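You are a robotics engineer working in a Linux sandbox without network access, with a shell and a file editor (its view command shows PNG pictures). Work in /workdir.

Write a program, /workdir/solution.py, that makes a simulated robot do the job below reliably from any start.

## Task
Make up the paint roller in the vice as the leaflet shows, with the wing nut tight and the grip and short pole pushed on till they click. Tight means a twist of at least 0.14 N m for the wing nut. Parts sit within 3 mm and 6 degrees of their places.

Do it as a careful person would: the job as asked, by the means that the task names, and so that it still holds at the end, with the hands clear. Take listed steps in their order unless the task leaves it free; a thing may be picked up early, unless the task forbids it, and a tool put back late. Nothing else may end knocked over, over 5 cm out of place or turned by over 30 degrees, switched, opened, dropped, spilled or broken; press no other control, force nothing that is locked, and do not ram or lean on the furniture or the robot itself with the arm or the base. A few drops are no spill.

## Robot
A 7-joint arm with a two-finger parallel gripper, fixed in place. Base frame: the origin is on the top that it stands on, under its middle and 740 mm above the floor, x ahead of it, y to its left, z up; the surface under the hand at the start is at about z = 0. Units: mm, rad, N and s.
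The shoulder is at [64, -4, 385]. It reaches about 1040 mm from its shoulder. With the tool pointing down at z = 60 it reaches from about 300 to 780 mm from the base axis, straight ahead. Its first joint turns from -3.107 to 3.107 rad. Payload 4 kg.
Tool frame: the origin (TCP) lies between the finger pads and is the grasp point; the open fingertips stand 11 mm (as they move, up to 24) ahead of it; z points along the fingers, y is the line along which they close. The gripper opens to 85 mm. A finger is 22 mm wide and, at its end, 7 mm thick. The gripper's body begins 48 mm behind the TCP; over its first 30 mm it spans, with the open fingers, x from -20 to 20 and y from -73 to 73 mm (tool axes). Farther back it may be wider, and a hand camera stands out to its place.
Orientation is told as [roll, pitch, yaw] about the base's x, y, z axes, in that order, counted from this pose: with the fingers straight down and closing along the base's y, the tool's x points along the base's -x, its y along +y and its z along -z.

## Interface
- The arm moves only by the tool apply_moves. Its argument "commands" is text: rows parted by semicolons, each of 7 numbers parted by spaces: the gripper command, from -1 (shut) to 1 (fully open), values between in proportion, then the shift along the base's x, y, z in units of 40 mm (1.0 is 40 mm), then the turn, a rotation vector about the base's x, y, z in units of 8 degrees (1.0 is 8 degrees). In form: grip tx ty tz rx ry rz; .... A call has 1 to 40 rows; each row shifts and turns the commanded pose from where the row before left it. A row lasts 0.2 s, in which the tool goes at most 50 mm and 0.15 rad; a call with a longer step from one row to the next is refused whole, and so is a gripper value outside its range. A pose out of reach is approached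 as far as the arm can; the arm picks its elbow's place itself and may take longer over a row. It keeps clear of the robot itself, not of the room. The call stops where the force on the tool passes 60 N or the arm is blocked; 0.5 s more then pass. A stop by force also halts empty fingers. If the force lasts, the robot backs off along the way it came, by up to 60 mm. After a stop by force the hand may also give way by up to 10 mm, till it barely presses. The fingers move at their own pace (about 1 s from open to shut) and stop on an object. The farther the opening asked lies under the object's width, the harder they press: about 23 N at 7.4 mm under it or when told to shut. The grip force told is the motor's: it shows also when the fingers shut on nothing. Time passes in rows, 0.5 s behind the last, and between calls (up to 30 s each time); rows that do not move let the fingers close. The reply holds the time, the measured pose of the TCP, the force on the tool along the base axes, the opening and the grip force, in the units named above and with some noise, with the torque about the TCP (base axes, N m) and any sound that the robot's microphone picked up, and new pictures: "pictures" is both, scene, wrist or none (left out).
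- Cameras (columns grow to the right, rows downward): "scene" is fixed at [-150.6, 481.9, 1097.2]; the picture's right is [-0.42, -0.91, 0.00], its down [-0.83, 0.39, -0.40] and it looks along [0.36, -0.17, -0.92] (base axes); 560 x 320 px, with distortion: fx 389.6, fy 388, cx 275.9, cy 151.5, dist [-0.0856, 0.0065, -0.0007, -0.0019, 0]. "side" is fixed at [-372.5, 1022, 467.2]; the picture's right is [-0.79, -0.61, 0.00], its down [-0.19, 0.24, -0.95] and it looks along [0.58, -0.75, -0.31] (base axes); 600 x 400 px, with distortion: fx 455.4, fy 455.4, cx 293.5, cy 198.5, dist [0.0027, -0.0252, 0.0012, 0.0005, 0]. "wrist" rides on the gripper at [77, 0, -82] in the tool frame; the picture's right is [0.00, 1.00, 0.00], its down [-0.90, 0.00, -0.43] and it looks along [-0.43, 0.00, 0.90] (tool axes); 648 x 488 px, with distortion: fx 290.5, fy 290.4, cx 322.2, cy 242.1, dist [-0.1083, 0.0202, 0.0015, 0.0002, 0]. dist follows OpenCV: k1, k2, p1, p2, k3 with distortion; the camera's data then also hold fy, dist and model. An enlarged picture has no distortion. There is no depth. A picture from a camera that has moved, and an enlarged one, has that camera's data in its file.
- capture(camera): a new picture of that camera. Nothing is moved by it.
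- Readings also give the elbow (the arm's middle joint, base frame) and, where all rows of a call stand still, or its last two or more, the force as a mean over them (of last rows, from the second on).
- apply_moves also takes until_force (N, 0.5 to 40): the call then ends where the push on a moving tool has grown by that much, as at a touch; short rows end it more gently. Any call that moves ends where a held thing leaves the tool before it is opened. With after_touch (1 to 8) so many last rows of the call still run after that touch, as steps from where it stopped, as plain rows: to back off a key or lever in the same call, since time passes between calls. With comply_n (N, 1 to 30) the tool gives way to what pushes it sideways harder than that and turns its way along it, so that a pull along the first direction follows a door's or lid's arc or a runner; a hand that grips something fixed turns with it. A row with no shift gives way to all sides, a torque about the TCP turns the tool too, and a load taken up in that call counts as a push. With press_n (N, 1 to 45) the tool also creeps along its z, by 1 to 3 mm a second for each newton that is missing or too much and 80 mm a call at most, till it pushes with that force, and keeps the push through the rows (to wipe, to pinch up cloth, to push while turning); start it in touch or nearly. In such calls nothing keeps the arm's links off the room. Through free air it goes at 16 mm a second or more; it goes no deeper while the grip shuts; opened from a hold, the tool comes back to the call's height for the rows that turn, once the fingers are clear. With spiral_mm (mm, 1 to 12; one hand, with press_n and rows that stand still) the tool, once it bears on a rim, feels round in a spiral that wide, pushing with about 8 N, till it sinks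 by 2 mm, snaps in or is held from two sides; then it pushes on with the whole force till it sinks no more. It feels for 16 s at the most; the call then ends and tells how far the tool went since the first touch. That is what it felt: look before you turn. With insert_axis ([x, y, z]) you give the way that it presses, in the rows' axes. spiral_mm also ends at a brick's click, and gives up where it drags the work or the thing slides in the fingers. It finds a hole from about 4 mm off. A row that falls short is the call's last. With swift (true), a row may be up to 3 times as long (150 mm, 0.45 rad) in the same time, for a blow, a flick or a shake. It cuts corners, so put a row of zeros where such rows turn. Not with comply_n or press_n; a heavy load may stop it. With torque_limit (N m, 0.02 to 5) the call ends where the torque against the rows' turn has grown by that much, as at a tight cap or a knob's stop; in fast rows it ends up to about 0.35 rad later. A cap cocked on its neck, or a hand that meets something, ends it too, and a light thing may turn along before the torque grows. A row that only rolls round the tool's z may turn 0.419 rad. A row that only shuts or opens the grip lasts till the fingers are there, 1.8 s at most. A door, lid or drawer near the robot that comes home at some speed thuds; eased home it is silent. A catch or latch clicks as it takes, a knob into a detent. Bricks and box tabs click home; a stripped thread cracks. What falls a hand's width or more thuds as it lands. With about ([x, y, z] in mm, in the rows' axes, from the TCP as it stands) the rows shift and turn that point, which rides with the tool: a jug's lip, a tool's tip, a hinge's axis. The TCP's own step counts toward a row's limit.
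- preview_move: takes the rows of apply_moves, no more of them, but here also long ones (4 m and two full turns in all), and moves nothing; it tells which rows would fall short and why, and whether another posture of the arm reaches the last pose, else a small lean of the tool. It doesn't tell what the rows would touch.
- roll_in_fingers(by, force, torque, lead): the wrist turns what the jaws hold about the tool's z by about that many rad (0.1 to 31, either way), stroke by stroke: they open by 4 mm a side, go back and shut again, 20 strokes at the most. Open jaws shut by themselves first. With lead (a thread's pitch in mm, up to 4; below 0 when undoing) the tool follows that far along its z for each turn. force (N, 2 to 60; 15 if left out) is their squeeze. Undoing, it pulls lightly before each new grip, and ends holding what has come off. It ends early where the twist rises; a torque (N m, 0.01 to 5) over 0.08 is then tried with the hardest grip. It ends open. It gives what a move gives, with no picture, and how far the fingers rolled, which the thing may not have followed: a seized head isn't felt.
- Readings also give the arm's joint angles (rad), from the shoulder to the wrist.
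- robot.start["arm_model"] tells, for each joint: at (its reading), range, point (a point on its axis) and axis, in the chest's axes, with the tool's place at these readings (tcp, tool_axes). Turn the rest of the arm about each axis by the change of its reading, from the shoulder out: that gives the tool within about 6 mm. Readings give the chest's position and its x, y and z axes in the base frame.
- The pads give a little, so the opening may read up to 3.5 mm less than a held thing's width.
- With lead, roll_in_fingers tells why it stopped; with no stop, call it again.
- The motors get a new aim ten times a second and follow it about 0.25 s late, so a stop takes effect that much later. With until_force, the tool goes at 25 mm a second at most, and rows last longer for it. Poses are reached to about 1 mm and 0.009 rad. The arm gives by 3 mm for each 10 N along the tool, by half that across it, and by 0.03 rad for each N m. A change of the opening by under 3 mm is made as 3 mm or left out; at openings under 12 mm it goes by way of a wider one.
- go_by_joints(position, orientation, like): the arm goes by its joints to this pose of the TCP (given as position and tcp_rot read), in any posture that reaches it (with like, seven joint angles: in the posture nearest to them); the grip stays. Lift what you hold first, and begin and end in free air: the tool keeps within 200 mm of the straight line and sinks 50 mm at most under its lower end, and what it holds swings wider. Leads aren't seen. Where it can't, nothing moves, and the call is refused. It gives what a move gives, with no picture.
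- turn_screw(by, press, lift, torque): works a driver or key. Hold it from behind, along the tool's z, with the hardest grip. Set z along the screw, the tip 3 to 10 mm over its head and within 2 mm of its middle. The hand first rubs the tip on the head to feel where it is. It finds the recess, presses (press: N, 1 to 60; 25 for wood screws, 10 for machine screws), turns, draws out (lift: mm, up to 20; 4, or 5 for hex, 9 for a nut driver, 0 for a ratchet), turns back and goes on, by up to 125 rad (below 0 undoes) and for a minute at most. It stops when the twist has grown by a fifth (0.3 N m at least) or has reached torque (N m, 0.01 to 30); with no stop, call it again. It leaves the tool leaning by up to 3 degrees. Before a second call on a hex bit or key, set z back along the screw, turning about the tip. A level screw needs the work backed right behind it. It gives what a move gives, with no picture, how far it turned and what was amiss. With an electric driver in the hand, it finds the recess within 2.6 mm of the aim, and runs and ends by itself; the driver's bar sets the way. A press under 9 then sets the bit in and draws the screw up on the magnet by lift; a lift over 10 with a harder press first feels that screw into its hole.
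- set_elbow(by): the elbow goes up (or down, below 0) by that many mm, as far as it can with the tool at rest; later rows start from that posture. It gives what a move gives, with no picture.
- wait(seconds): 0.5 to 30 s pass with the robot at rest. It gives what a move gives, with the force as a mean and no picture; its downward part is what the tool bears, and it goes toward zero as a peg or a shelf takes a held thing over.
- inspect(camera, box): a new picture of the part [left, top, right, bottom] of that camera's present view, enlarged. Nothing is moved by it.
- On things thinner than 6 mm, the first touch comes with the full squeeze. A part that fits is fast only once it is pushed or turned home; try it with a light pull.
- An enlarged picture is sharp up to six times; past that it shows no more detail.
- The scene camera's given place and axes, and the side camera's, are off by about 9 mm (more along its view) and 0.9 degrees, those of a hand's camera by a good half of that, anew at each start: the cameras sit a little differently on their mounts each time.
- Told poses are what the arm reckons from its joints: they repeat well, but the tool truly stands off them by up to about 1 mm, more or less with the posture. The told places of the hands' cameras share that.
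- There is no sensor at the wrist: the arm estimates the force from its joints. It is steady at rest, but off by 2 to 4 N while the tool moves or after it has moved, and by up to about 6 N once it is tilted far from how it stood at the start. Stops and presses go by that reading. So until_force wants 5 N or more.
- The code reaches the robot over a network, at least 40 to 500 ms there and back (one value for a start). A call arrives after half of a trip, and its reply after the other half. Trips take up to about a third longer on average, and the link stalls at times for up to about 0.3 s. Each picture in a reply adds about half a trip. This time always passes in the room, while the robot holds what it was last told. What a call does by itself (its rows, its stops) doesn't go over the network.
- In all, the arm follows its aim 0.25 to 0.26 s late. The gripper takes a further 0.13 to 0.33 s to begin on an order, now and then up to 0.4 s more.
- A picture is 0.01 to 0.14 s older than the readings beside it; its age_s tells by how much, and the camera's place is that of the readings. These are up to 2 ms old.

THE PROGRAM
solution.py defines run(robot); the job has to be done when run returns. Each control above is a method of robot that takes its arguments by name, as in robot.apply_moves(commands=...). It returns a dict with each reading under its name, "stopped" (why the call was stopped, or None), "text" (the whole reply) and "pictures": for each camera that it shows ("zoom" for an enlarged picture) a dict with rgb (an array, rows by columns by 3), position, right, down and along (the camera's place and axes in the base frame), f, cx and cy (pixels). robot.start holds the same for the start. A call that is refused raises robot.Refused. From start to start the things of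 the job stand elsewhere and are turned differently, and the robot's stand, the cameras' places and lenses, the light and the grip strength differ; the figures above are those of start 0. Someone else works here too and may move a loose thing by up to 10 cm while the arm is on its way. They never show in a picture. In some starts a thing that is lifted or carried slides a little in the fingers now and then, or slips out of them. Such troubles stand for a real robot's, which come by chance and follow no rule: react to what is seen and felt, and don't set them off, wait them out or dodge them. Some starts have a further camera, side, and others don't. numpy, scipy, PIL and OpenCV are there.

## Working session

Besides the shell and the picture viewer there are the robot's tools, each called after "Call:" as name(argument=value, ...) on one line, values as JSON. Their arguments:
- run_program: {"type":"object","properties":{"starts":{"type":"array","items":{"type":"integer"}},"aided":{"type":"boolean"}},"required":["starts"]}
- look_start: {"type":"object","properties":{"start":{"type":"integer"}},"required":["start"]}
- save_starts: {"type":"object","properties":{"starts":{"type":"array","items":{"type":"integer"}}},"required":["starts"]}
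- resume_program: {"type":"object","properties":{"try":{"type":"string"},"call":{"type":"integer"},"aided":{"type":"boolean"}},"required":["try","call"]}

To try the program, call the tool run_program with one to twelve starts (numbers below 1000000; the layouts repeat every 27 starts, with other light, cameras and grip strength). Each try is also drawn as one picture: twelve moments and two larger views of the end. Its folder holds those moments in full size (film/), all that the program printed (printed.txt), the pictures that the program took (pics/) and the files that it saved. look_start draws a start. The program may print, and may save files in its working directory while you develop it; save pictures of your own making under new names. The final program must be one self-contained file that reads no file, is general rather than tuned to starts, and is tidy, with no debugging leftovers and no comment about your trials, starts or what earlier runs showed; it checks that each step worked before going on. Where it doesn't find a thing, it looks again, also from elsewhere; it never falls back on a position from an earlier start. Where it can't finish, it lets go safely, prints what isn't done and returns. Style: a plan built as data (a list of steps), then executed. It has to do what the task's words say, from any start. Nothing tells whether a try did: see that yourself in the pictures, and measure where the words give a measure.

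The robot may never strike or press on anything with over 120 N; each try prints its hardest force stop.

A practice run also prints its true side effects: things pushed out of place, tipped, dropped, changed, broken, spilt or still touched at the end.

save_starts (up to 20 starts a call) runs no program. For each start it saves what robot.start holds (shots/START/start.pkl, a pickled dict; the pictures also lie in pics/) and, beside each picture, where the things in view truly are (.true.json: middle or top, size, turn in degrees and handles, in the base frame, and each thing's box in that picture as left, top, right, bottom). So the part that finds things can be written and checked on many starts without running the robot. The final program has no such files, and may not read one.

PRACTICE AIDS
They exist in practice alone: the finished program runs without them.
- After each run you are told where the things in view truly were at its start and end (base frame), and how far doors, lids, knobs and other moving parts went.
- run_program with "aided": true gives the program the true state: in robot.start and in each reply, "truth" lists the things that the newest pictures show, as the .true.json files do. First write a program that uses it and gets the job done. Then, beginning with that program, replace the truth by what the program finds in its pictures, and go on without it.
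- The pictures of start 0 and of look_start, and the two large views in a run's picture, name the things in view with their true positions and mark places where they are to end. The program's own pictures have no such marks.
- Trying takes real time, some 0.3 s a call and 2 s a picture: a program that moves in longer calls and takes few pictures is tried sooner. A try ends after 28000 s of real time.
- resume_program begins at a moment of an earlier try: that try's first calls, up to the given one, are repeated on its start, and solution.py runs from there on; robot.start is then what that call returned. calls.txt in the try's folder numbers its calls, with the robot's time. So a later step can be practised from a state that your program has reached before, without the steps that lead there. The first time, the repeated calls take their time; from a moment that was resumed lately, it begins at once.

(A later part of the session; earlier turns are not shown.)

```bash
cd /workdir && cat src/d_things.py src/e_sight.py
```

```text
# ---------------------------------------------------------------- the things of the job
# The bench's frame stands on the top under the axle; the shank points along its -y.

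AXLE_TIP, SHANK_TIP, SHANK_HEIGHT = 250.2, 155.3, 148.0
LEVEL = axes_from(-Y, X)
FLIP = turn(np.pi * X)
AXLE = Turned([(0, 45), (3, 45), (3, 53), (6, 53), (6, 55), (3, 55), (3, AXLE_TIP - 2.4), (2, AXLE_TIP), (0, AXLE_TIP)])
SHANK = Turned([(0, 80), (3, 80), (3, 104.2), (5.4, 106.6), (5.4, 109), (3, 109), (3, SHANK_TIP - 2.4), (2, SHANK_TIP),
                (0, SHANK_TIP)], frame_at((0, 0, SHANK_HEIGHT), LEVEL))
WIRE = Body((AXLE, SHANK, rod((0, -70, 47), (0, -70, 141), 3), rod((0, -62, 39), (0, -8, 39), 3),
             rod((0, -70, 141), (0, -78, 148), 3)), 3.0)
VICE = Body((box((-49, 49), (-85, 4), (0, 7.5)), box((3, 9), (-59, -19), (38, 48)), box((-9, -3), (-59, -19), (38, 48)),
             box((-27, 27), (-57, -22), (8, 44)), rod((60, -67, 22), (60, -13, 22), 2),
             rod((27, -40, 22), (62, -40, 22), 3.5)), 5.0)
ROOM = Body((box((325, 900), (-1500, 1500), (0, 1500)), box((-1500, 900), (-1500, -710), (0, 1500)),
             box((120, 325), (500, 1000), (0, 280))))
TOP = Body((box((-435, 325), (-710, 1000), (-40, 0)),))
LEAFLET_FACE = Body((Slab([(0, -212), (305, -212), (305, 212), (0, 212)], -2, 0, frame_at((0, 0, 1.5), turn(-1.052 * Y))),), 12.0)
LEAFLET = Body((Slab([(-1, 0), (196, 0), (151, 268)], -213, 213, frame_at(axes=LEVEL)),))


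@dataclass(frozen=True)
class Hold:
    """A stretch along a part's axis where the pads can take it."""
    width: float
    start: float
    end: float
    cost: float = 0.0


@dataclass(frozen=True, eq=False)
class Part:
    """A loose part; its axis is its z."""
    name: str
    body: Body
    colours: tuple
    rests: tuple            # the frames in which it can lie, the handiest first
    holds: tuple
    seat: np.ndarray        # its frame when in place, in the bench's frame
    out: np.ndarray         # the way off its rod, in the bench's frame
    run: float              # how far that way it leaves the rod
    slide: float = 0.0      # how far it may be left to slide home by itself
    clicks: bool = False
    winged: bool = False    # it is held along its x only
    reverse: np.ndarray = None      # a move that maps it onto itself, end for end
    cradles: tuple = ()     # where along it cradles carry it
    mark: Body = None       # the stretch that has those colours, if not all of it

    def lies(self, rest, count):
        """The frames of a rest, turned so many ways about the vertical where that makes a difference."""
        return spun(frame_at(), around(1 if abs(rest[2, 2]) > 0.9 and not self.winged else count)) @ rest

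    def rolls(self, frame):
        """This frame, and those into which a winged part on its side can roll from there."""
        others = spun(frame, WING_ROLL * vec(1, -1, 2, -2)) if self.winged and abs(frame[2, 2]) < 0.5 else []
        return [frame] + [other for other in others if abs(other[2, 0]) < 1.3 * WING_ROLL]

    def on_wing(self, frame):
        """Whether it has rolled so that one wing is down on the top."""
        return self.winged and abs(frame[2, 2]) < 0.3 and abs(frame[2, 0]) > WING_ROLL / 2 and frame[2, 3] < 9


def lying(height, middle, tilt=0.0):
    """The frame of a part on its side, with this place on its axis at this height."""
    return frame_at((0, 0, height), LEVEL @ turn(tilt * X)) @ frame_at((0, 0, -middle))


def cradles_at(places):
    return Body(tuple(box((-23, 23), (-30, 17), (place - 7, place + 7)) for place in places))


def tinted(*tint):
    """A colour: it tells how much tones, relative to those of the wooden top, are like it, from 0 to 1."""
    return lambda tones: np.clip(1.4 * (1 - length(tones[..., 1:] - tint) / length(tint)), 0, 1)


def pale(tones):
    """How much tones are like the fleece: lighter and less red than the wood, but not grey."""
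    light, red, yellow = np.moveaxis(tones, -1, 0)
    return np.clip([8 * light, -35 * red, 1.5 + 15 * (yellow - red)], 0, 1).prod(0)


def bored(tones):
    """How much the cells of a map are like the sleeve's end: a dark bore in a light rim."""
    light = cv2.blur(tones[..., 0], (2, 2))
    rim, bore = ([np.roll(light, shift[:2].round().astype(int), (0, 1)) for shift in ring(cells, 12)[1:]] for cells in (11.5, 6))
    middles = np.clip(4 * np.subtract(rim, bore).min(0) - 1.2, 0, 1.5)
    return cv2.dilate(middles, cv2.getStructuringElement(cv2.MORPH_ELLIPSE, (25, 25)))


GREY, STEEL = tinted(-0.13, -0.25), tinted(-0.05, -0.16)
RED, YELLOW = tinted(0.8, -0.15), tinted(0.09, 0.39)
WING = [(7, 2.7), (12.9, 5.1), (18, 13.1), (16.9, 21.1), (12.1, 22), (7, 14.3)]
WING_ROLL = 0.31

SPACER = Part("spacer", Body((Turned([(3.45, 1), (4.5, 0), (10.12, 0), (10.12, 10.1), (4.5, 10.1), (3.45, 9.1)]),), 1.5), (GREY,),
              (frame_at(), lying(10, 5)), (Hold(20, 0, 10),), frame_at((0, 0, 55)), UP, AXLE_TIP - 55,
              slide=170, reverse=frame_at((0, 0, 10), FLIP))
LOWER_HUB = Part("lower hub", Body((Turned([(3.4, 1), (5, 0), (23, 0), (23, 8), (18.75, 8), (18.75, 21.75), (16.6, 28),
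                                            (5, 28), (3.4, 27)]),), 3.0), (RED,),
                 (frame_at(), lying(20, 14, 0.32), frame_at((0, 0, 28), FLIP)), (Hold(37.5, 9, 22), Hold(46, 0, 8, 0.5)),
                 frame_at((0, 0, 65)), UP, AXLE_TIP - 65, slide=150)
SLEEVE = Part("sleeve", Body((Turned([(19, 0), (20.85, 0), (20.85, 150), (19, 150)]),
                              Turned([(20.85, 0), (25.25, 0), (27.25, 3.5), (27.25, 146.5), (25.25, 150), (20.85, 150)])),
                             4.0, crisp=0.68),
              (pale, bored), (frame_at(), lying(27, 75)), (Hold(54, 120, 148), Hold(54, 85, 115, 0.5)), frame_at((0, 0, 73)), UP,
              AXLE_TIP - 73, reverse=frame_at((0, 0, 150), FLIP))
UPPER_HUB = replace(LOWER_HUB, name="upper hub", rests=LOWER_HUB.rests[::-1],
                    holds=(Hold(46, 0, 8),), seat=frame_at((0, 0, 231), FLIP), run=AXLE_TIP - 203, slide=0)
NUT = Part("wing nut", Body((Turned([(3, 0.9), (3.9, 0), (6.95, 0), (6.95, 16.1), (3.9, 16.1), (3, 15.2)]),
                             Slab(WING, -1.5, 1.5, frame_at(axes=LEVEL)),
                             Slab(vec(-1, 1) * WING, -1.5, 1.5, frame_at(axes=LEVEL))), 1.2), (GREY, STEEL),
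           (frame_at(), lying(7, 11)), (Hold(36, 10.2, 16.2),), frame_at((0, 0, 238)), UP, AXLE_TIP - 238, winged=True)
GRIP = Part("grip", Body((Turned([(4, 0), (9, 0), (12.1, 6), (13.2, 14), (14, 22), (12.9, 30), (11.7, 38), (12.9, 50),
                                  (14, 62), (14.6, 80), (14.4, 95), (15.2, 108), (15.9, 122), (15.7, 125), (9, 125), (9, 92),
                                  (4, 92)]),), 3.0), (GREY,),
            (lying(14.5, 62, -0.025), lying(30, 62)), (Hold(29, 40, 62), Hold(29, 56, 78, 0.3)),
            frame_at((0, -109, SHANK_HEIGHT), LEVEL), -Y, SHANK_TIP - 109, clicks=True, cradles=(22, 100))
POLE = Part("pole", Body((Turned([(0, 0), (6.5, 0), (8.7, 5), (8.7, 34), (13.2, 34), (13.2, 58), (11, 64), (9.8, 64),
                                  (9.8, 129), (12.5, 129), (14, 133), (14, 158), (12.3, 163), (12.3, 282), (13.5, 282),
                                  (13.5, 350), (10, 360), (0, 360)]),), 4.0, crisp=0.8), (YELLOW,),
            (lying(13.8, 180), lying(30, 180)), (Hold(24.6, 169, 191),), frame_at((0, -198.5, SHANK_HEIGHT), LEVEL), -Y, 35.5,
            clicks=True, cradles=(98, 252), mark=Body((rod((0, 0, 163), (0, 0, 282), 12.3),), 4.0))
PARTS = (SLEEVE, POLE, GRIP, LOWER_HUB, UPPER_HUB, SPACER, NUT)


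# ---------------------------------------------------------------- pictures

class View:
    """A picture with its camera. mount: the camera's shift and turn from its told place, in its own axes."""

    def __init__(self, picture, mount=np.zeros(6), hand=np.zeros((0, 4))):
        self.rgb, self.hand = np.ascontiguousarray(picture["rgb"], np.uint8), hand
        axes = np.array([picture["right"], picture["down"], picture["along"]], float).T
        self.told = frame_at(picture["position"], Rotation.from_matrix(axes).as_matrix())
        self.lens = np.array([[picture["f"], 0, picture["cx"] - 0.5],
                              [0, picture.get("fy", picture["f"]), picture["cy"] - 0.5], [0, 0, 1]], float)
        self.dist = np.array(picture.get("dist", [0] * 5), float)
        self.remount(mount)
        red, green, blue = cv2.split(np.log(cv2.GaussianBlur(self.rgb.astype(np.float32), (0, 0), 0.7) + 12))
        self.tones = cv2.merge([(red + green + blue) / 3, red - green, green - blue])

    def remount(self, mount):
        self.frame = self.told @ frame_at(mount[:3], turn(mount[3:]))
        self.eye = self.frame[:3, 3]

    def project(self, points):
        """Pixels of points; far outside the picture for what the camera does not face."""
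        local = into(self.frame, points)
        x, y = (local[..., k] / np.maximum(local[..., 2], 1e-3) for k in (0, 1))
        k1, k2, p1, p2, k3 = self.dist
        r2 = np.minimum(x * x + y * y, 4)
        gain = 1 + r2 * (k1 + r2 * (k2 + r2 * k3))
        bent = np.stack([x * gain + 2 * p1 * x * y + p2 * (r2 + 2 * x * x),
                         y * gain + 2 * p2 * x * y + p1 * (r2 + 2 * y * y)], -1)
        return np.where(r2[..., None] < 4, bent * np.diag(self.lens)[:2] + self.lens[:2, 2], -1e4)

    def rays(self, pixels):
        pixels = np.asarray(pixels, float)
        flat = cv2.undistortPointsIter(pixels.reshape(-1, 1, 2), self.lens, self.dist, None, None, (3, 20, 1e-5))
        return unit(np.insert(flat.reshape(pixels.shape), 2, 1, -1) @ self.frame[:3, :3].T)

    def on_level(self, pixels, height):
        rays = self.rays(pixels)
        return self.eye + rays * (height - self.eye[2]) / np.minimum(rays[..., 2:], -1e-3)

    def past_hand(self, rays):
        """Which rays (n x 3) miss the hand."""
        centres = self.hand[:, :3] - self.eye
        reach = rays @ centres.T
        return ~((reach > 0) & (length(centres) ** 2 - reach ** 2 < self.hand[:, 3] ** 2)).any(1)

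    def shows(self, points, bodies, caution=0.0):
        """Which points (n x 3) are in the picture, with neither the hand nor a body before them."""
        pixels = self.project(points)
        shown = ((pixels > 2) & (pixels < vec(*self.rgb.shape[1::-1]) - 3)).all(1)
        shown &= self.past_hand(unit(points - self.eye))
        shown[shown] = ~hidden(self.eye, points[shown], bodies, caution)
        return shown

    def sample(self, image, pixels):
        pixels = pixels.astype(np.float32)
        return cv2.remap(image, pixels[..., 0], pixels[..., 1], cv2.INTER_LINEAR, borderMode=cv2.BORDER_REPLICATE)


def nearest_edges(view, points, directions, reach, tint):
    """Look across model edges for edges in the picture.

    Gives the way across each (in space), how far off the picture's edge lies that way, and how clear it is."""
    across = unit(np.cross(directions, points - view.eye))
    pixels = view.project(points)
    per_mm, along = view.project(points + across) - pixels, view.project(points + directions) - pixels
    pixel = 1 / np.median(length(per_mm))
    reach = max(reach, 2 * pixel)
    step = max(reach / 16, 0.6 * pixel)
    offsets = np.arange(-int(reach / step) - 2, int(reach / step) + 3) * step
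    line = pixels[:, None] + offsets[:, None] * per_mm[:, None]
    tones = sum(view.sample(view.tones, line + k * step * along[:, None]) for k in (-2, 0, 2)) / 3
    change = length((tones[:, 2:] - tones[:, :-2]) * tint)
    before, here, after = change[:, :-2], change[:, 1:-1], change[:, 2:]
    clear = here ** 2 / (here ** 2 + 0.05 ** 2) * ((here >= before) & (here > after))
    best = (np.arange(len(points)),
            np.argmax(clear * here ** 0.3 * np.exp(-2 * (offsets[2:-2] / reach) ** 2), 1))
    fine = 0.5 * (before - after)[best] / np.minimum((before + after - 2 * here)[best], -1e-6)
    return across, offsets[2:-2][best[1]] + step * np.clip(fine, -1, 1), clear[best], reach


def fit(body, views, loose, reaches, others=(), about=None, tint=(0.5, 1.5, 1.5)):
    """Move a body till its edges lie on those of the pictures; gives it and the share of edges found.

    loose: how far it may well be shifted along, and turned about, the axes of the frame `about` (if left out: the
    base's axes through its middle). reaches: how far to look, round by round."""
    about = frame_at(body.middle) if about is None else about
    start, loose, moved = inverse(about) @ body.frame, vec(*loose), np.zeros(6)
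    axes, pivot = about[:3, :3], about[:3, 3]
    for reach in reaches:
        rows, gaps, weights, scales = [], [], [], []
        for view in views:
            points, directions = body.edges(view.eye)
            shown = view.shows(points, [body, *others])
            if shown.sum() > 5:
                across, gap, clear, scale = nearest_edges(view, points[shown], directions[shown], reach, tint)
                levers = np.cross(points[shown] - pivot, across)
                rows.append(np.c_[across @ axes, levers @ axes] * loose)
                gaps.append(gap), weights.append(clear), scales.append(0 * gap + scale / 3)
        if not rows:
            return body, 0.0
        rows, gaps, weights, scales = map(np.concatenate, (rows, gaps, weights, scales))
        change = np.zeros(6)
        for _ in range(5):
            trust = weights / (scales ** 2 + (gaps - rows @ change) ** 2) * 100 / max(len(gaps), 100)
            change = np.linalg.solve((rows.T * trust) @ rows + np.eye(6), (rows.T * trust) @ gaps - moved)
        moved = moved + change
        shift, twist = (moved * loose).reshape(2, 3)
        body = body.at(about @ frame_at(shift, turn(twist)) @ start)
    found = weights * np.exp(-0.5 * ((gaps - rows @ change) / scales) ** 2)
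    return body, float(found.sum() / max(len(found), 60) / body.crisp)
```

```bash
cd /workdir && cat src/f_arm.py src/g_top.py
```

```text
# ---------------------------------------------------------------- the arm

ROOMY = 25.0
OVER_LOOSE_THINGS = 165.0
JOINT_WEIGHTS = vec(1.5, 1.5, 1, 1, 0.7, 0.7, 0.4)
COLUMN = Body((rod((60, 0, 0), (60, 0, 440), 58),), frame=np.eye(4))
STAND = Body((box((-112, 112), (-132, 222), (0, 102)), rod((-60, 175, 0), (-50, 180, 860), 50),
              box((-115, 55), (110, 260), (800, 950))), frame=np.eye(4))


def gaps(points, radii, bodies):
    """For each set of balls (n x m x 3, with m radii): the least gap to the bodies, ROOMY at most."""
    least = np.full(len(points), ROOMY)
    for group in (radii < 12, radii >= 12):
        if group.any():
            chosen = points[:, group]
            for body in bodies:
                distance = body.distance(chosen.reshape(-1, 3), ROOMY + radii[group].max())
                least = np.minimum(least, (distance.reshape(chosen.shape[:2]) - radii[group]).min(1))
    return least


def lowest(frames, balls):
    """The height of the lowest of the balls, which ride on each of these frames."""
    return (out_of(frames, balls[:, :3])[..., 2] - balls[:, 3]).min(1)


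def skin(body):
    """Points all over a body, as balls without size."""
    eyes = out_of(body.frame, [5000 * heading(angle) for angle in around(3)])
    coarse = replace(body, step=9.0)
    return np.insert(np.unique(np.concatenate([coarse.edges(eye)[0] for eye in eyes]).round(1), axis=0), 3, 0, 1)


@dataclass(frozen=True, eq=False)
class Route:
    """A way (frames of the tool, with straight moves between them) and the posture to begin it in."""
    cost: float
    way: np.ndarray
    posture: np.ndarray


class Arm:
    """Moves the arm, clear of the bodies in `things` (name: body)."""

    def __init__(self, robot, things):
        self.robot, self.things, self.kinematics = robot, things, Kinematics(robot.start)
        self.reply, self.opening, self.load, self.heard = robot.start, 85.0, None, ""
        self.aim, self.chance = self.measured, np.random.default_rng(0)

    @property
    def measured(self):
        return frame_at(self.reply["position"], Rotation.from_euler("xyz", self.reply["tcp_rot"]).as_matrix() @ TOOL_DOWN)

    @property
    def joints(self):
        return np.array(self.reply["joint angles"], float)

    @property
    def width(self):
        return float(self.reply["grip_width"])

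    @property
    def force(self):
        return np.array(self.reply.get("mean force", self.reply["contact_force"]), float)

    def bodies(self, skip=()):
        return [COLUMN, STAND] + [body for name, body in self.things.items() if name not in skip]

    def balls(self):
        """The hand as it is now, with what it holds, in the tool's frame."""
        return np.r_[hand_balls(self.width), skin(self.load)] if self.load else hand_balls(self.width)

    def hand_gap(self, frames, balls, skip=()):
        """The gap left round balls that ride on the tool, at each frame; below 0 where they hit the top."""
        above = lowest(frames, balls)
        return np.where(above < -0.2, above, gaps(out_of(frames, balls[:, :3]), balls[:, 3], self.bodies(skip)))

    def link_gap(self, q):
        """The gap left round the links, for each posture."""
        points, _, tool = self.kinematics.chain(q)
        shoulder, elbow, wrist = points[:, 1], points[:, 3], points[:, 5]
        upper = np.linspace(shoulder, elbow, 9, axis=1)[:, 2:]
        lower = np.concatenate([np.linspace(elbow, wrist, 7, axis=1),
                                np.linspace(wrist, tool[:, :3, 3], 7, axis=1)[:, 1:4]], 1)
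        hand = out_of(tool, [(0, 0, -10), (30, 0, -80)])
        folded = length(hand[:, :, None] - upper[:, None]).min((1, 2)) - 135
        return np.min([gaps(upper, np.full(7, 64.0), self.bodies()[1:]), folded, lower[..., 2].min(1) - 60,
                       gaps(lower, np.r_[np.full(7, 58.0), 52, 50, 48], self.bodies())], 0)

    def posture_for(self, way):
        """The best posture in which to begin a way of straight moves, and its cost; None if there is none."""
        swivel = np.tile([0, 0.3, -0.3, 0.6, -0.6, 0.9, -0.9, 1.25, -1.25], 2)
        first, good = self.kinematics.solve(way[0], swivel, np.repeat([1, -1], 9))
        good &= self.kinematics.room(first) > 0.08
        if not good.any():
            return None
        track, cost, good = [first[good]], np.abs(swivel[good]), good[good]
        for start, end in zip(way, way[1:]):
            for frame in between(start, end, 35, 0.2):
                q, reached = self.kinematics.follow(track[-1], frame)
                good &= reached & (np.abs(q - track[-1]).max(1) < 0.45)
                track.append(q)
        track = np.array(track)
        room = self.kinematics.room(track).min(0)
        gap = self.link_gap(track.reshape(-1, 7)).reshape(len(track), -1).min(0)
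        good &= (room > 0.08) & (gap > 0) & (track[..., 3].min(0) > 0.3)
        cost += (0.25 * length((track[0] - self.joints) * JOINT_WEIGHTS) + 4 * np.maximum(0.3 - room, 0)
                 + 1 - gap / ROOMY)
        best = np.argmin(np.where(good, cost, np.inf))
        return (track[0, best], cost[best]) if good[best] else None

    def choose(self, options, slack=1.0):
        """Of options (cost, way), the cheapest route that the arm can follow, or None."""
        best = None
        for cost, way in sorted(options, key=lambda option: option[0]):
            if best and cost + slack >= best.cost:
                break
            found = self.posture_for(way)
            if found and (not best or cost + found[1] < best.cost):
                best = Route(cost + found[1], np.array(way), found[0])
        return best

    def path_to(self, goal, height):
        """Postures from here to the goal with free straight joint moves between them, or None.

        Away from its ends the path keeps the hand above this height."""
        kinematics, balls, ends = self.kinematics, self.balls(), np.array([self.joints, goal])
        end_tools = kinematics.chain(ends)[2]
        hand_gaps, link_gaps = self.hand_gap(end_tools, balls), self.link_gap(ends)

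        def free(q):
            tool = kinematics.chain(q)[2]
            apart = tool[:, None, :3, 3] - end_tools[:, :3, 3]
            for_hand = np.minimum((hand_gaps - 3 + 0.15 * length(apart)).min(1), 18)
            for_links = np.minimum((link_gaps - 5 + 30 * length((q[:, None] - ends)[..., :4])).min(1), 8)
            floor = np.minimum((lowest(end_tools, balls) - 5 + 0.8 * length(apart[..., :2])).min(1), height)
            return (self.hand_gap(tool, balls) > for_hand) & (self.link_gap(q) > for_links) & (lowest(tool, balls) > floor)

        raised = [kinematics.follow(ends, shifted(end_tools, rise * UP - back * end_tools[:, :3, 2]), 8)[0]
                  for rise, back in itertools.product((0, 60, 150, 280), (0, 60, 140))][1:]
        upright = [np.linspace(*ends, 5) * vec(1, 0, 1, 0, 1, 1, 1) + vec(0, lean, 0, bend, 0, 0, 0)
                   for lean, bend in itertools.product((0.05, 0.4), (0.7, 1.3))]
        middles = ends[0] + self.chance.random((120, 1)) * (ends[1] - ends[0])
        middles += self.chance.normal(size=(120, 7)) * self.chance.random((120, 1)) * 0.7 - vec(0, 0.3, 0, 0.2, 0, 0, 0)
        swung = [ends + angle * joint for angle in (0.25, -0.25, 0.6, -0.6) for joint in np.eye(7)[:3]]
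        nodes = np.concatenate(raised + upright + swung + [middles])
        nodes = np.r_[ends, nodes[(kinematics.room(nodes) > 0.06) & free(nodes)]]
        places, checked = kinematics.chain(nodes)[2][:, :3, 3], set()
        spans = length((nodes[:, None] - nodes) * JOINT_WEIGHTS)
        costs = 0.5 * spans + length(places[:, None] - places) / 200 + 0.15
        for _ in range(600):
            total, before = dijkstra(costs, indices=1, return_predecessors=True)
            if not np.isfinite(total[0]):
                break
            path = [0]
            while path[-1] != 1:
                path.append(before[path[-1]])
            for a, b in set(zip(path, path[1:])) - checked:
                if not free(np.linspace(nodes[a], nodes[b], int(6 + spans[a, b] / 0.035))[1:-1]).all():
                    costs[a, b] = costs[b, a] = np.inf
                    break
                checked.add((a, b))
            else:
                return nodes[path]
        return None

    def travel(self, route):
        """Go through free air to the beginning of a route."""
        for height in (OVER_LOOSE_THINGS, 18, 18):
            path = self.path_to(route.posture, height)
            if path is not None:
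                break
        else:
            raise Failed("there is no free way for the arm")
        for start, end in zip(path, path[1:]):
            for q in np.linspace(start, end, 2 + int(np.abs((end - start) * JOINT_WEIGHTS).max() / 0.7))[1:]:
                self.hop(q, route.way[0] if np.allclose(q, route.posture) else None)

    def hop(self, q, frame=None, splits=3):
        """Go by the joints to a posture near by; in shorter hops if the robot refuses."""
        frame = self.kinematics.chain(q[None])[2][0] if frame is None else frame
        angles = Rotation.from_matrix(frame[:3, :3] @ TOOL_DOWN).as_euler("xyz")
        try:
            self.aim = frame
            self.call("go_by_joints", position=frame[:3, 3].tolist(), orientation=angles.tolist(), like=q.tolist())
        except Failed:
            note("hop refused", self.joints, q, self.measured[:3, 3], frame[:3, 3])
            if not splits:
                raise
            self.hop((self.joints + q) / 2, None, splits - 1)
            self.hop(q, frame, splits - 1)
        self.expect_arrival()

    def call(self, control, **arguments):
        try:
            self.reply = getattr(self.robot, control)(**arguments)
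        except self.robot.Refused as refusal:
            self.aim = self.measured
            raise Failed(f"the robot refused a move: {refusal}") from None
        self.heard += str(self.reply.get("heard", ""))
        if self.ended_early:
            self.aim = self.measured

    @property
    def ended_early(self):
        return bool(self.reply["stopped"]) or "out of reach" in self.reply["text"]

    def expect_arrival(self):
        if self.ended_early:
            raise Failed(f"a move ended early: {self.reply['stopped'] or 'out of reach'}")

    def rows(self, frames, rest=1, **options):
        """Lead the tool through these frames, one a row, and rest; tells whether nothing stopped it."""
        grip, rows = self.opening / 42.5 - 1, []
        for frame in [*frames, *[frames[-1] if len(frames) else self.aim] * rest]:
            shift, twist = frame[:3, 3] - self.aim[:3, 3], turn_between(self.aim[:3, :3], frame[:3, :3])
            rows.append(" ".join(f"{value:.5f}" for value in (grip, *shift / 40, *np.degrees(twist) / 8)))
            self.aim = frame
        for first in range(0, len(rows), 40):
            self.call("apply_moves", commands="; ".join(rows[first:first + 40]), **options)
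            if self.ended_early:
                return False
        return True

    def move(self, frame, step=15.0):
        """Go straight to a frame."""
        self.rows(between(self.aim, frame, step, 0.1))
        self.expect_arrival()

    def steer(self, frame):
        """Go straight to a frame near by, and make up for what the arm misses it by."""
        self.move(frame, 6.0)
        for _ in range(2):
            measured = self.measured
            miss, twist = frame[:3, 3] - measured[:3, 3], turn_between(measured[:3, :3], frame[:3, :3])
            if 0.35 < length(miss) + 50 * length(twist) < 3:
                self.move(frame_at(self.aim[:3, 3] + 0.7 * miss, turn(0.7 * twist) @ self.aim[:3, :3]))

    def feel(self, frame, force, step):
        """Go straight toward a frame till the push grows by this force; tells whether it got there."""
        return self.rows(between(self.aim, frame, step, 0.05), 2, until_force=force)

    def relax(self):
        """Stop pushing on whatever is in touch."""
        self.rows([self.measured])

    def set_opening(self, opening):
        self.opening = float(np.clip(opening, 0, 85))
        self.rows([])
        self.rows([], 2)


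# ---------------------------------------------------------------- the bench top, as several pictures show it

class Plan:
    """A square grid on a level above the top."""

    def __init__(self, middle, half, cell, height):
        self.cell, self.corner = cell, vec(middle[0] - half, middle[1] - half, height)
        cells = np.arange(int(2 * half / cell))
        self.points = self.place(np.stack(np.meshgrid(cells, cells), -1))

    def place(self, cells):
        return self.corner + np.insert(np.asarray(cells, float), 2, 0, -1) * self.cell

    def lay(self, view, image, bodies):
        """An image of the view laid on the grid, and the cells that it shows from above, with no body near behind."""
        coarse = self.points[2::5, 2::5]
        coarse = coarse + (coarse - view.eye) * min(self.corner[2], 60) / (view.eye[2] - self.corner[2])
        shown = view.shows(coarse.reshape(-1, 3), bodies, 0.12).reshape(coarse.shape[:2])
        shown &= unit(view.eye - coarse)[..., 2] > 0.6
        shown = cv2.resize(shown.astype(np.float32), self.points.shape[:2]) > 0.99
        return view.sample(image, view.project(self.points)), shown


def off_wood(tones, shown):
    """How far the colour of each cell is from that of most cells."""
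    return length(tones[..., 1:] - np.median(tones[shown][:, 1:], 0))


def grain_matches(views, middle, bodies, reach):
    """Marks in the top that two views show: the views' numbers and the rays, in the cameras' axes."""
    plan, half, layers, matches = Plan(middle, 400, 1.25, 0), 8, [], []
    for view in views:
        tones, shown = plan.lay(view, view.tones, bodies)
        wood = shown & (off_wood(cv2.blur(tones, (9, 9)), shown) < 0.12)
        grain = cv2.GaussianBlur(tones[..., 0], (0, 0), 0.8) - cv2.GaussianBlur(tones[..., 0], (0, 0), 3)
        inner = np.pad(cv2.erode(wood.astype(np.uint8), np.ones((19, 19)))[40:-40, 40:-40], 40)
        layers.append((grain, inner))
    for first, (grain, inner) in enumerate(layers):
        marks = cv2.goodFeaturesToTrack(grain, 70, 0.01, 12, mask=inner, blockSize=7)
        for (x, y), second in itertools.product([] if marks is None else marks[:, 0].astype(int), range(len(views))):
            if second == first or not layers[second][1][y, x]:
                continue
            wide = half + reach
            likeness = cv2.matchTemplate(layers[second][0][y - wide:y + wide + 1, x - wide:x + wide + 1],
                                         grain[y - half:y + half + 1, x - half:x + half + 1], cv2.TM_CCOEFF_NORMED)
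            _, best, _, (column, row) = cv2.minMaxLoc(likeness)
            if best < 0.7 or min(column, row) == 0 or max(column, row) == 2 * reach:
                continue
            peak = likeness[row - 1:row + 2, column - 1:column + 2].astype(float)
            mixed = (peak[0, 0] + peak[2, 2] - peak[0, 2] - peak[2, 0]) / 4
            curve = [[np.diff(peak[1], 2)[0], mixed], [mixed, np.diff(peak[:, 1], 2)[0]]]
            if np.linalg.eigvalsh(curve)[1] < -0.03:
                fine = np.linalg.solve(curve, [peak[1, 0] - peak[1, 2], peak[0, 1] - peak[2, 1]]) / 2
                there = plan.place(vec(x + column, y + row) - reach + fine)
                matches.append((first, second, unit(into(views[first].frame, plan.place((x, y)))),
                                unit(into(views[second].frame, there))))
    if len(matches) < 40:
        raise Failed("the pictures of the top have too little in common")
    return map(np.array, zip(*matches))


def calibrate(views, middle, bodies):
    """How the hand's camera sits on its mount: so that all views agree on the marks in the top."""
    told, scale, values = np.array([view.told for view in views]), vec(1, 1, 1, 2e-3, 2e-3, 2e-3), np.zeros(6)

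    def misses(values):
        mount, slack = values[:6] * scale, values[6:].reshape(-1, 6) * scale * 0.3
        frames = told @ frame_at(mount[:3], turn(mount[3:]))
        frames = frames @ frame_at(slack[:, :3], turn(slack[:, 3:])) if len(slack) else frames
        rays = (frames[first, :3, :3] @ first_rays[..., None])[..., 0]
        marks = frames[first, :3, 3] - rays * frames[first, 2:3, 3] / rays[:, 2:]
        seen = (unit(marks - frames[second, :3, 3])[:, None] @ frames[second, :3, :3])[:, 0]
        return np.r_[500 * (seen - second_rays).ravel(), 0.03 * values[:6], 0.7 * values[6:]]

    for reach, tolerances in ((18, (4.0, 1.0)), (3, (0.4,))):
        first, second, first_rays, second_rays = grain_matches(views, middle, bodies, reach)
        for tolerance in tolerances:
            guess = np.r_[values[:6], np.zeros(6 * len(views) * (tolerance < 1))]
            values = least_squares(misses, guess, loss="cauchy", f_scale=tolerance).x
        for view in views:
            view.remount(values[:6] * scale)
    return values[:6] * scale


def likeness(tones, part):
    return np.max([colour(tones) for colour in part.colours], 0).astype(np.float32)


class Map:
    """The tones of what lies on the top, relative to its wood, level by level, as most of the views show them."""

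    def __init__(self, views, bench, fixtures):
        self.views, self.fixtures, self.middle, self.levels = views, fixtures, out_of(bench, (0, -60, 0)), {}
        self.plan = self.plan_at(0)
        cells = self.plan.points
        self.on_top = TOP.at(bench).distance(cells.reshape(-1, 3), 5).reshape(cells.shape[:2]) < 5
        laid = [self.plan.lay(view, view.tones, fixtures) for view in views]
        self.woods = [np.median(tones[shown & self.on_top], 0) for tones, shown in laid]
        tones, seen = self.merge(0)
        wood = (seen & (length(tones[..., 1:]) < 0.13)).astype(np.float32)
        self.drift = cv2.blur(tones * wood[..., None], (45, 45)) / (cv2.blur(wood, (45, 45))[..., None] + 0.02)

    def plan_at(self, height):
        return Plan(self.middle, 600, 2.0, height)

    def merge(self, height, others=()):
        layers, plan, unseen = [], self.plan_at(height), np.float32(99)
        for view, wood in zip(self.views, self.woods):
            tones, shown = plan.lay(view, view.tones, [*self.fixtures, *others])
            layers.append(np.where((shown & self.on_top)[..., None], tones - wood, unseen))
        layers = np.sort(layers, 0)
        count = (layers < unseen).sum(0, keepdims=True)
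        middle = (np.take_along_axis(layers, (count - 1) // 2, 0) + np.take_along_axis(layers, count // 2, 0))[0] / 2
        return middle * (count[0] > 0), count[0, ..., 0] > 0

    def tones(self, height, known):
        """The tones on about this level, with the known bodies left out."""
        height = 20 * int(height / 20) + 10
        if height not in self.levels:
            tones, seen = self.merge(height)
            self.levels[height] = (tones - self.drift) * seen[..., None]
        return self.levels[height] * self.uncovered(height, known)[..., None]

    def uncovered(self, height, known):
        """The cells where no known body comes near this level."""
        covered = np.zeros(self.on_top.shape, np.uint8)
        for piece in (replace(body, solids=(solid,)) for body in known for solid in body.solids):
            heights = skin(piece)[:, 2]
            if heights.min() - 60 < height < heights.max() + 40:
                cv2.fillConvexPoly(covered, self.shadow(piece, self.plan.corner), 1)
        return cv2.dilate(covered, np.ones((5, 5))) == 0

    def shadow(self, body, corner):
        """The cells of the outline of a body, from above."""
        cells = (body.edges(body.frame[:3, 3] + 5000 * UP)[0] - corner)[:, :2] / self.plan.cell
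        return cv2.convexHull(cells.round().astype(np.int32))

    def guesses(self, part, known):
        """Where and how a part may lie, best first: (match, body)."""
        found, mark = [], part.mark or part.body
        for rest in part.rests:
            points = skin(mark.at(rest))[:, :3]
            reach, height = length(points[:, :2]).max(), points[:, 2].max() - 3
            alike = likeness(self.tones(height, known), part)
            taller = likeness(self.tones(height + 40, known), part) * (height < 20)
            half = int(reach / self.plan.cell) + 8
            for frame in part.lies(rest, 2 * max(8, int(reach / 4))):
                inside = np.zeros((2 * half + 1,) * 2, np.float32)
                cv2.fillConvexPoly(inside, self.shadow(mark.at(frame), vec(-1, -1, 0) * half * self.plan.cell), 1)
                border = cv2.dilate(inside, np.ones((13, 13))) - cv2.dilate(inside, np.ones((3, 3)))
                match = (cv2.filter2D(alike - 0.4 * taller, -1, inside / inside.sum())
                         - cv2.filter2D(alike, -1, border / border.sum()))
                for _ in range(8):
                    _, best, _, cell = cv2.minMaxLoc(match)
                    found.append((best, part.body.at(shifted(frame, self.plan.place(cell)))))
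                    cv2.circle(match, cell, half, 0, -1)
        return sorted(found, key=lambda guess: -guess[0])

    def clutter(self, known):
        """Whatever else stands on the top, as blocks to keep clear of."""
        tones, seen = self.merge(10, known)
        tints = (tones - self.drift)[..., 1:]
        taken = seen & self.uncovered(10, known) & ((length(tints) > 0.22) | (tints.sum(-1) < -0.17))
        taken = cv2.morphologyEx(taken.astype(np.uint8), cv2.MORPH_OPEN, np.ones((5, 5)))
        taken = cv2.morphologyEx(cv2.dilate(taken, np.ones((11, 11))), cv2.MORPH_CLOSE, np.ones((15, 15)))
        outlines = cv2.findContours(taken, cv2.RETR_EXTERNAL, cv2.CHAIN_APPROX_SIMPLE)[0]
        corners = [self.plan.place(cv2.approxPolyDP(outline, 1.5, True)[:, 0]) for outline in outlines]
        return Body(tuple(Slab(outline[:, :2], 0, 70) for outline in corners), frame=np.eye(4))
```

```bash
cd /workdir && cat src/h_eyes.py src/i_scene.py
```

```text
# ---------------------------------------------------------------- looking with the hand's camera

SIGHT = turn(0.14 * Y)
PAD = [(-10.75, -27), (10.75, -27), (10.75, 6.75), (7.5, 10), (-7.5, 10), (-10.75, 6.75)]
OPEN_PADS = Body(tuple(Slab(PAD, *sorted((side * inner, side * outer)), frame_at(axes=LEVEL))
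                       for side in (1, -1) for inner, outer in ((42.5, 43.87), (43.87, 49.24))), 1.5)
PADS_SEEM_NEARER = 0.76


class Eyes:
    """Takes the hand's camera to where it sees a place, and takes pictures."""

    def __init__(self, arm):
        self.arm, self.mount = arm, np.zeros(6)
        self.first = arm.robot.start["pictures"]["wrist"]
        self.places = [inverse(arm.measured) @ View(self.first).told]

    @property
    def camera(self):
        """The camera's told place in the tool's frame."""
        mean = np.mean(self.places, 0)
        return frame_at(mean[:3, 3], Rotation.from_matrix(mean[:3, :3]).as_matrix())

    def tool_at(self, view):
        return view.told @ inverse(self.camera)

    def view(self, picture):
        balls = hand_balls(self.arm.width)
        balls = balls[balls[:, 2] > -80]
        view = View(picture, self.mount, np.c_[out_of(self.arm.measured, balls[:, :3]), balls[:, 3] + 1])
        self.places.append(inverse(self.arm.measured) @ view.told)
        return view

    def picture(self):
        return self.view(self.arm.robot.capture(camera="wrist")["pictures"]["wrist"])

    def pretend(self, rgb):
        """A view of these pixels from where the camera is now."""
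        right, down, along, position = (self.arm.measured @ self.camera)[:3].T
        return View(dict(self.first, rgb=rgb, position=position, right=right, down=down, along=along), self.mount)

    def zoom(self, points, margin=6.0):
        """An enlarged picture of these points and the margin round them."""
        view = self.pretend(self.first["rgb"])
        size = vec(*view.rgb.shape[1::-1])
        pixels = np.clip(view.project(points), 0, size)
        low, high = pixels.min(0), pixels.max(0)
        border = margin * view.lens[0, 0] / length(points - view.eye).min()
        half = size / 2 * np.clip(((high - low + 2 * border) / size).max(), 1 / 6, 1)
        middle = np.clip((low + high) / 2, half, size - half)
        corners = np.r_[middle - half, middle + half].round().astype(int).tolist()
        return self.view(self.arm.robot.inspect(camera="wrist", box=corners)["pictures"]["zoom"])

    def calibrate(self, views, middle):
        """Find how the camera sits: across its sight from the marks in the top, along it from the open pads."""
        self.mount = calibrate(views, middle, [STAND, COLUMN])
        view, tool = self.pretend(np.mean([view.rgb for view in views], 0)), self.arm.measured
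        pads, score = fit(OPEN_PADS.at(tool), [view], (3, 3, 3, 0, 0, 0), (4, 2, 1, 0.7))
        if score > 0.5:
            self.mount[2] -= (pads.frame - tool)[:3, 3] @ view.frame[:3, 2] + PADS_SEEM_NEARER
        for view in views:
            view.remount(self.mount)

    def face(self, target, distance, tilt, side, azimuth=None, wanted=None, skip=()):
        """Look at the target from about this distance, tilt off the vertical and side; azimuth: the tool's own turn.

        wanted: points that no body but those in skip should hide."""
        arm, camera, options = self.arm, self.camera[:3, 3], []
        azimuths = around(8) + side if azimuth is None else azimuth + vec(0, 0.3, -0.3, 0.8, -0.8, np.pi)
        for farther, steeper, aside in itertools.product((0, 60, 140), (0, -0.25, 0.25), around(8)):
            toward = -UP * np.cos(tilt + steeper) - heading(side + aside) * np.sin(tilt + steeper)
            eye = target - toward * (distance + farther)
            cost = farther / 80 + 4 * abs(steeper) + 3 * abs(wrap(aside)) * np.sin(tilt)
            if wanted is not None:
                cost += 10 * hidden(eye, wanted, arm.bodies((*skip, "unknown", "clutter")), 0.13).mean()
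            for angle in azimuths:
                axes = axes_from(toward, heading(angle)) @ SIGHT
                turned = 1 + axes[2, 2] if azimuth is None else 2 * abs(wrap(angle - azimuth))
                options.append((cost + turned, [frame_at(eye - axes @ camera, axes)]))
        options.sort(key=lambda option: option[0])
        for first in range(0, len(options), 48):
            batch = options[first:first + 48]
            room = arm.hand_gap(np.array([way[0] for _, way in batch]), arm.balls())
            found = arm.choose([option for option, gap in zip(batch, room) if gap > 20], 0.6)
            if found:
                arm.travel(found)
                return arm.rows([], 2)
        raise Failed("there is no place to look from")


# ---------------------------------------------------------------- finding things

LIKELY, SURE = 0.43, 0.52       # shares of a part's edges that pictures must show


def unknown(height):
    """What may stand anywhere on the top, as long as it has not been seen."""
    return Body((box((-1500, 1500), (-1500, 1500), (0, height)),), frame=np.eye(4))


def blue_spots(views):
    """Places within reach where the views show the blue of the vice, the bluest first."""
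    votes, spots = np.zeros((100, 100), np.float32), []
    for view in views:
        red, green = view.tones[..., 1], view.tones[..., 2]
        pixels = np.argwhere((red < -0.1) & (red < 0.7 * green) & (green < 0))[:, ::-1]
        if len(pixels):
            points = view.on_level(pixels, 15)
            points = points[(length(points) < 850) & (STAND.distance(points, 60) > 60)]
            areas = (length(points - view.eye) / view.lens[0, 0]) ** 2
            votes += np.histogram2d(*points.T[:2], 100, [(-1000, 1000)] * 2, weights=areas)[0]
    for _ in range(3):
        cell = np.unravel_index(cv2.GaussianBlur(votes, (0, 0), 2).argmax(), votes.shape)
        near = np.argwhere(votes > 0)
        near = near[length(near - cell) < 4.5]
        if votes[tuple(near.T)].sum() > 800:
            spots.append(vec(*(np.average(near, 0, votes[tuple(near.T)]) * 20 - 990), 15))
        votes[tuple(near.T)] = 0
    return spots


def best_of(fits):
    return max(fits, key=lambda fitted: fitted[1])


def tilted(body, tilt):
    """A body tilted about its top, and standing as low as before."""
    points = skin(body)[:, :3]
    top = vec(*body.middle[:2], points[:, 2].max())
    move = frame_at(top, turn(tilt)) @ frame_at(-top)
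    return body.at(shifted(move @ body.frame, (points[:, 2].min() - out_of(move, points)[:, 2].min()) * UP))


class Scene:
    """Knows where things are; `things` (name: body) is what the arm keeps clear of."""

    def __init__(self, robot):
        self.things = {"unknown": unknown(270)}
        self.arm = Arm(robot, self.things)
        self.eyes = Eyes(self.arm)
        self.bench, self.mounted = None, []

    def named(self, *names):
        return [self.things[name] for name in names if name in self.things]

    def others(self, *skip):
        """The bodies that may hide something."""
        return self.arm.bodies((*skip, "unknown", "clutter", "room"))

    def set_bench(self, bench):
        self.bench = bench
        self.things.update(vice=VICE.at(bench), wire=WIRE.at(bench), room=ROOM.at(bench))

    def find_vice(self):
        places = blue_spots([View(picture) for picture in self.arm.robot.start["pictures"].values()])
        places += [450 * heading(bearing(self.arm.measured[:3, 3]) + angle) for angle in (0, 0.6, -0.6)]
        clamped = Body(VICE.solids + WIRE.solids, 6.0)
        for place in places:
            self.eyes.face(place, 450, 0.1, bearing(-place))
            for spot in blue_spots([self.eyes.picture()]):
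                view = self.eyes.zoom(spot[None], 170)
                body, score = best_of(fit(clamped.at(frame_at(spot * (1, 1, 0), turn(angle * UP)) @ frame_at((0, 40, 0))),
                                          [view], (15, 15, 8, 0, 0, 0.2), (14, 10, 7, 5, 3, 2, 1.5)) for angle in around(24))
                note("vice", spot, body.frame[:3, 3], score)
                if score > 0.37:
                    return self.set_bench(shifted(body.frame, -body.frame[2, 3] * UP))
        raise Failed("the vice is not to be seen")

    def look_over(self, count, spread=(50, 200), turned=0.0):
        """Pictures of the whole top from above, from all sides."""
        views, yaw = [], bearing(self.bench[:, 0])
        for number, angle in enumerate(around(count) + turned):
            target = out_of(self.bench, vec(20, 10, 0) + heading(angle) * (*spread, 0))
            self.eyes.face(target, 480 + 50 * (number % 2), 0.25, yaw + 2 * angle, yaw + angle)
            views.append(self.eyes.picture())
        return views

    def survey(self):
        """Learn how the camera sits, and where the vice, the leaflet and the loose parts are."""
        views = self.look_over(10)
        self.eyes.calibrate(views, out_of(self.bench, (0, 50, 0)))
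        clamped = Body(VICE.solids + WIRE.solids, 6.0)
        body, score = best_of(fit(clamped.at(self.bench @ frame_at(shift)), views, (10, 10, 2, 0, 0, 0.05), (12, 8, 5, 3, 2, 1))
                              for shift in ring(10, 6))
        note("bench", body.frame[:3, 3], score, self.eyes.mount)
        if score < 0.33:
            raise Failed("the vice does not show where it was seen first")
        self.set_bench(body.frame)
        face, score = best_of(fit(LEAFLET_FACE.at(self.bench @ frame_at((145, along, 0))), views, (15, 15, 0, 0, 0, 0.04),
                                  (20, 14, 10, 6, 4, 2), tint=(0.2, 1.5, 1.5)) for along in range(-260, -70, 20))
        note("leaflet", into(self.bench, face.frame[:3, 3]), score)
        self.things["leaflet"] = LEAFLET.at(face.frame)
        self.take_stock(views)

    def take_stock(self, views):
        """Find the loose parts, and what else stands about."""
        loose = [part for part in PARTS if part not in self.mounted]
        for part in loose:
            self.things.pop(part.name, None)
        self.things["unknown"] = unknown(160)
        try:
            top = Map(views, self.bench, [STAND, COLUMN, *self.named("vice", "room", "leaflet")])
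            for part in loose:
                self.find(part, top)
            self.things["clutter"] = top.clutter(self.known())
        finally:
            del self.things["unknown"]
        names = [hub.name for hub in (LOWER_HUB, UPPER_HUB) if hub in loose]
        hubs = sorted((self.things.pop(name) for name in names if name in self.things), key=lambda hub: -hub.frame[2, 2])
        self.things.update(zip(names[-1:] if hubs and hubs[0].frame[2, 2] < 0 and len(hubs) == 1 else names, hubs))

    def trim_clutter(self):
        """Give up some of the margin that is kept round other things."""
        for clutter in self.named("clutter"):
            self.things["clutter"] = replace(clutter, trim=min(clutter.trim + 8, 16))

    def known(self, *skip):
        return [body for name, body in self.things.items() if name not in (*skip, "unknown", "clutter", "room")]

    def find(self, part, top):
        """Look closely at the likeliest places for a part, till one shows it."""
        guesses, places, best = top.guesses(part, self.known(part.name + " cradles")), [], (None, 0.0)
        while guesses and len(places) < 10:
            match, guess = guesses[0]
            near = [length((other.middle - guess.middle)[:2]) < (100 if part.mark else 22) for _, other in guesses]
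            rivals = [other for (alike, other), close in zip(guesses, near) if close and alike > 0.6 * match][:32]
            guesses = [other for other, close in zip(guesses, near) if not close]
            if match > 0.25:
                score = best_of(fit(rival, top.views, (5, 5, 0, 0, 0, 0.1), (8, 5, 3), top.fixtures) for rival in rivals[:3])[1]
                places.append((match + score - length(guess.middle - self.bench[:3, 3]) / 2500, rivals))
        for _, rivals in sorted(places, key=lambda place: -place[0])[:6]:
            best = best_of([best, self.examine(part, rivals)])
            if best[1] > SURE:
                break
        if best[1] > LIKELY:
            self.things[part.name] = best[0]
            if part.cradles and best[0].middle[2] > 24 and abs(best[0].frame[2, 2]) < 0.05:
                self.things.setdefault(part.name + " cradles", cradles_at(part.cradles).at(best[0].frame))

    def examine(self, part, rivals):
        """The rival that fits best in enlarged pictures from two sides, and how well."""
        points, views = np.concatenate([skin(rival)[::4, :3] for rival in rivals[:6]]), []
        middle, axis = points.mean(0), rivals[0].frame[:3, 2]
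        side = bearing(np.cross(axis, UP)) if part.cradles else bearing(-middle) + np.pi / 2
        for aside in (0, np.pi):
            try:
                self.eyes.face(middle, 330, 0.3, side + aside, wanted=points[::1 + len(points) // 30])
            except Failed:
                continue
            views.append(self.eyes.zoom(points, 14))
            fits = [fit(rival, views, (6, 6, 0, 0, 0, 0.15), (10, 7, 4, 2.5, 1.5, 1), self.others()) for rival in rivals]
            if best_of(fits)[1] < 0.2:
                break
        if not views:
            return None, 0.0
        body = best_of(fits)[0]
        slides = (0, -7, 7, -14, 14) if part.cradles else (0,)
        body, score = best_of(fit(body.at(frame @ frame_at(slide * UP)), views, (4, 4, 0, 0, 0, 0.1), (6, 4, 2.5, 1.5, 1),
                                  self.others()) for slide in slides for frame in part.rolls(body.frame))
        if len(views) == 2 and score < SURE:
            body, score = best_of([(body, score), self.any_lie(part, body, views)])
        note("examine", part.name, body.middle, body.frame[:3, 2], score, sorted(round(f[1], 2) for f in fits)[::-1][:6])
        show(views, body)
        return body, score

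    def any_lie(self, part, rough, views):
        """The best fit near a rough one, of a part that may lie any way, also propped up on something."""
        others, fits = self.others(), [(rough, 0.0)]
        for rest in part.rests:
            lies = [part.body.at(frame) for rolled in part.rolls(rest) for frame in part.lies(rolled, 12)]
            for lie, aside in itertools.product(lies, ring(6, 6 * (len(lies) == 1))):
                start = lie.at(shifted(lie.frame, (rough.middle - lie.middle) * (1, 1, 0) + aside))
                fits.append(fit(start, views, (6, 6, 0, 0, 0, 0.15), (8, 5, 3, 2, 1.2), others))
        fits.sort(key=lambda fitted: -fitted[1])
        if fits[0][1] > SURE:
            return fits[0]
        size = np.ptp(skin(rough)[:, :2], axis=0).max()
        starts = [rough] + [body for body, _ in fits[:2]]
        starts += [part.body.at(shifted(rest, rough.middle * (1, 1, 0))) for rest in part.rests if abs(rest[2, 2]) > 0.9]
        propped = best_of(fit(tilted(start, tilt), views, (5, 5, 5, 0.2, 0.2, 0.2), (8, 6, 4, 3, 2, 1.2, 1), others)
                          for start in starts for tilt in ring(min(0.3, 25 / size), 6))
        return propped if propped[1] > max(SURE, fits[0][1] + 0.1) else fits[0]

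    def measure_wire(self):
        """Fix the axle and the shank in close pictures from several sides."""
        views, yaw = [], bearing(self.bench[:, 0])
        tip = out_of(self.bench, [(0, 0, AXLE_TIP - back) for back in (0, 15, 30)])
        shank = out_of(self.bench, [(0, -along, SHANK_HEIGHT) for along in (100, 125, SHANK_TIP)])
        for points, tilt, side in ((tip, 0.7, 1.0), (tip, 0.7, 3.1), (tip, 0.7, 5.2), (shank, 0.6, np.pi), (shank, 0.5, 0)):
            self.eyes.face(points.mean(0), 170, tilt, yaw + side, wanted=points, skip=["wire"])
            views.append(self.eyes.zoom(points, 10))
        rods, score = fit(Body((AXLE, SHANK), 1.5, self.bench), views, (2, 2, 1.5, 0.002, 0.002, 0.01), (3, 2, 1, 0.7, 0.5),
                          self.others("wire"))
        note("wire", rods.frame[:3, 3], out_of(rods.frame, (0, 0, AXLE_TIP)), out_of(rods.frame, (0, -SHANK_TIP, 148)), score)
        show(views, rods)
        if score < 0.3:
            raise Failed("the roller's wire does not show where it should be")
        self.set_bench(rods.frame)

    def confirm(self, part):
        """Look from where the hand is whether a part still lies as it was seen; gives the small move from there to here."""
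        body = self.things.pop(part.name)
        view = self.eyes.zoom(skin(body)[:, :3], 10)
        found, score = best_of(fit(body.at(frame), [view], (3, 3, 0.3, 0, 0, 0.05), (6, 4, 2.5, 1.5, 1), self.others())
                               for frame in part.rolls(body.frame))
        note("confirm", part.name, found.middle, found.middle - body.middle, found.frame[2, 0], score)
        show([view], found)
        if score < LIKELY or length(found.middle - body.middle) > 8:
            raise Failed(f"the {part.name} is no longer where it was seen")
        self.things[part.name] = found
        if length(found.middle - body.middle) > 4 or abs(found.frame[2, 0] - body.frame[2, 0]) > 0.1:
            raise Failed(f"the {part.name} lies a little differently now")
        return found.frame @ inverse(body.frame)

    def off_seat(self, part, frame):
        """How far a part at this frame is from its seat: along its rod, and aside."""
        offset = into(self.bench, frame[:3, 3]) - part.seat[:3, 3]
        return offset @ part.out, length(np.cross(offset, part.out))

    def way_off_rod(self, part, frame=None):
        """The shift that takes a part off its rod; None if it is not on it."""
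        if frame is None and part.name not in self.things:
            return None
        along, aside = self.off_seat(part, self.things[part.name].frame if frame is None else frame)
        if aside > 18 or not -10 < along < part.run:
            return None
        return self.bench[:3, :3] @ part.out * (part.run + 15 - along)

    def look_at_rod(self, part, attempt):
        """Look for a part on its rod, from another side at each attempt; gives how far it is from its seat."""
        seat, out = self.bench @ part.seat, self.bench[:3, :3] @ part.out
        offs = (-6, 0, 6, 12) if part.winged else np.arange(0, min(part.run, 45) if attempt else 22, 7)
        points, others = skin(part.body.at(seat))[:, :3], self.others(part.name)
        if part.clicks:
            tilt, side = 0.2 + 0.3 * (attempt % 2), bearing(self.bench[:, 0]) + np.pi * (1 + attempt // 2)
        else:
            tilt, side = 0.9, bearing(-seat[:3, 3]) + 1.0 - 2.0 * attempt
        self.things.setdefault(part.name, part.body.at(seat))
        self.eyes.face(points.mean(0), 160 + 0.6 * np.ptp(points, axis=0).max(), tilt, side,
                       wanted=points[::1 + len(points) // 30], skip=[part.name])
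        view = self.eyes.zoom(np.r_[points, points + out * offs[-1] * (attempt > 0)], 16)
        about = shifted(seat, part.body.at(seat).middle - seat[:3, 3])
        starts = [spun(shifted(seat, off * out), angle) for off in offs for angle in around(24)[:12 if part.winged else 1]]
        starts += [shifted(seat, 20 * out + aside) for aside in ring(13, 8) if part is SLEEVE and attempt]
        body, score = best_of(fit(part.body.at(start), [view], (1, 1, 3, 0.01, 0.01, 0.15), (5, 3, 2, 1.2, 1), others, about)
                              for start in starts)
        note("seat", part.name, into(seat, body.frame[:3, 3]), body.frame[:3, 2], score)
        show([view], body)
        if score < SURE:
            del self.things[part.name]
            return np.inf
        self.things[part.name] = body
        return self.off_seat(part, body.frame)[0]
```

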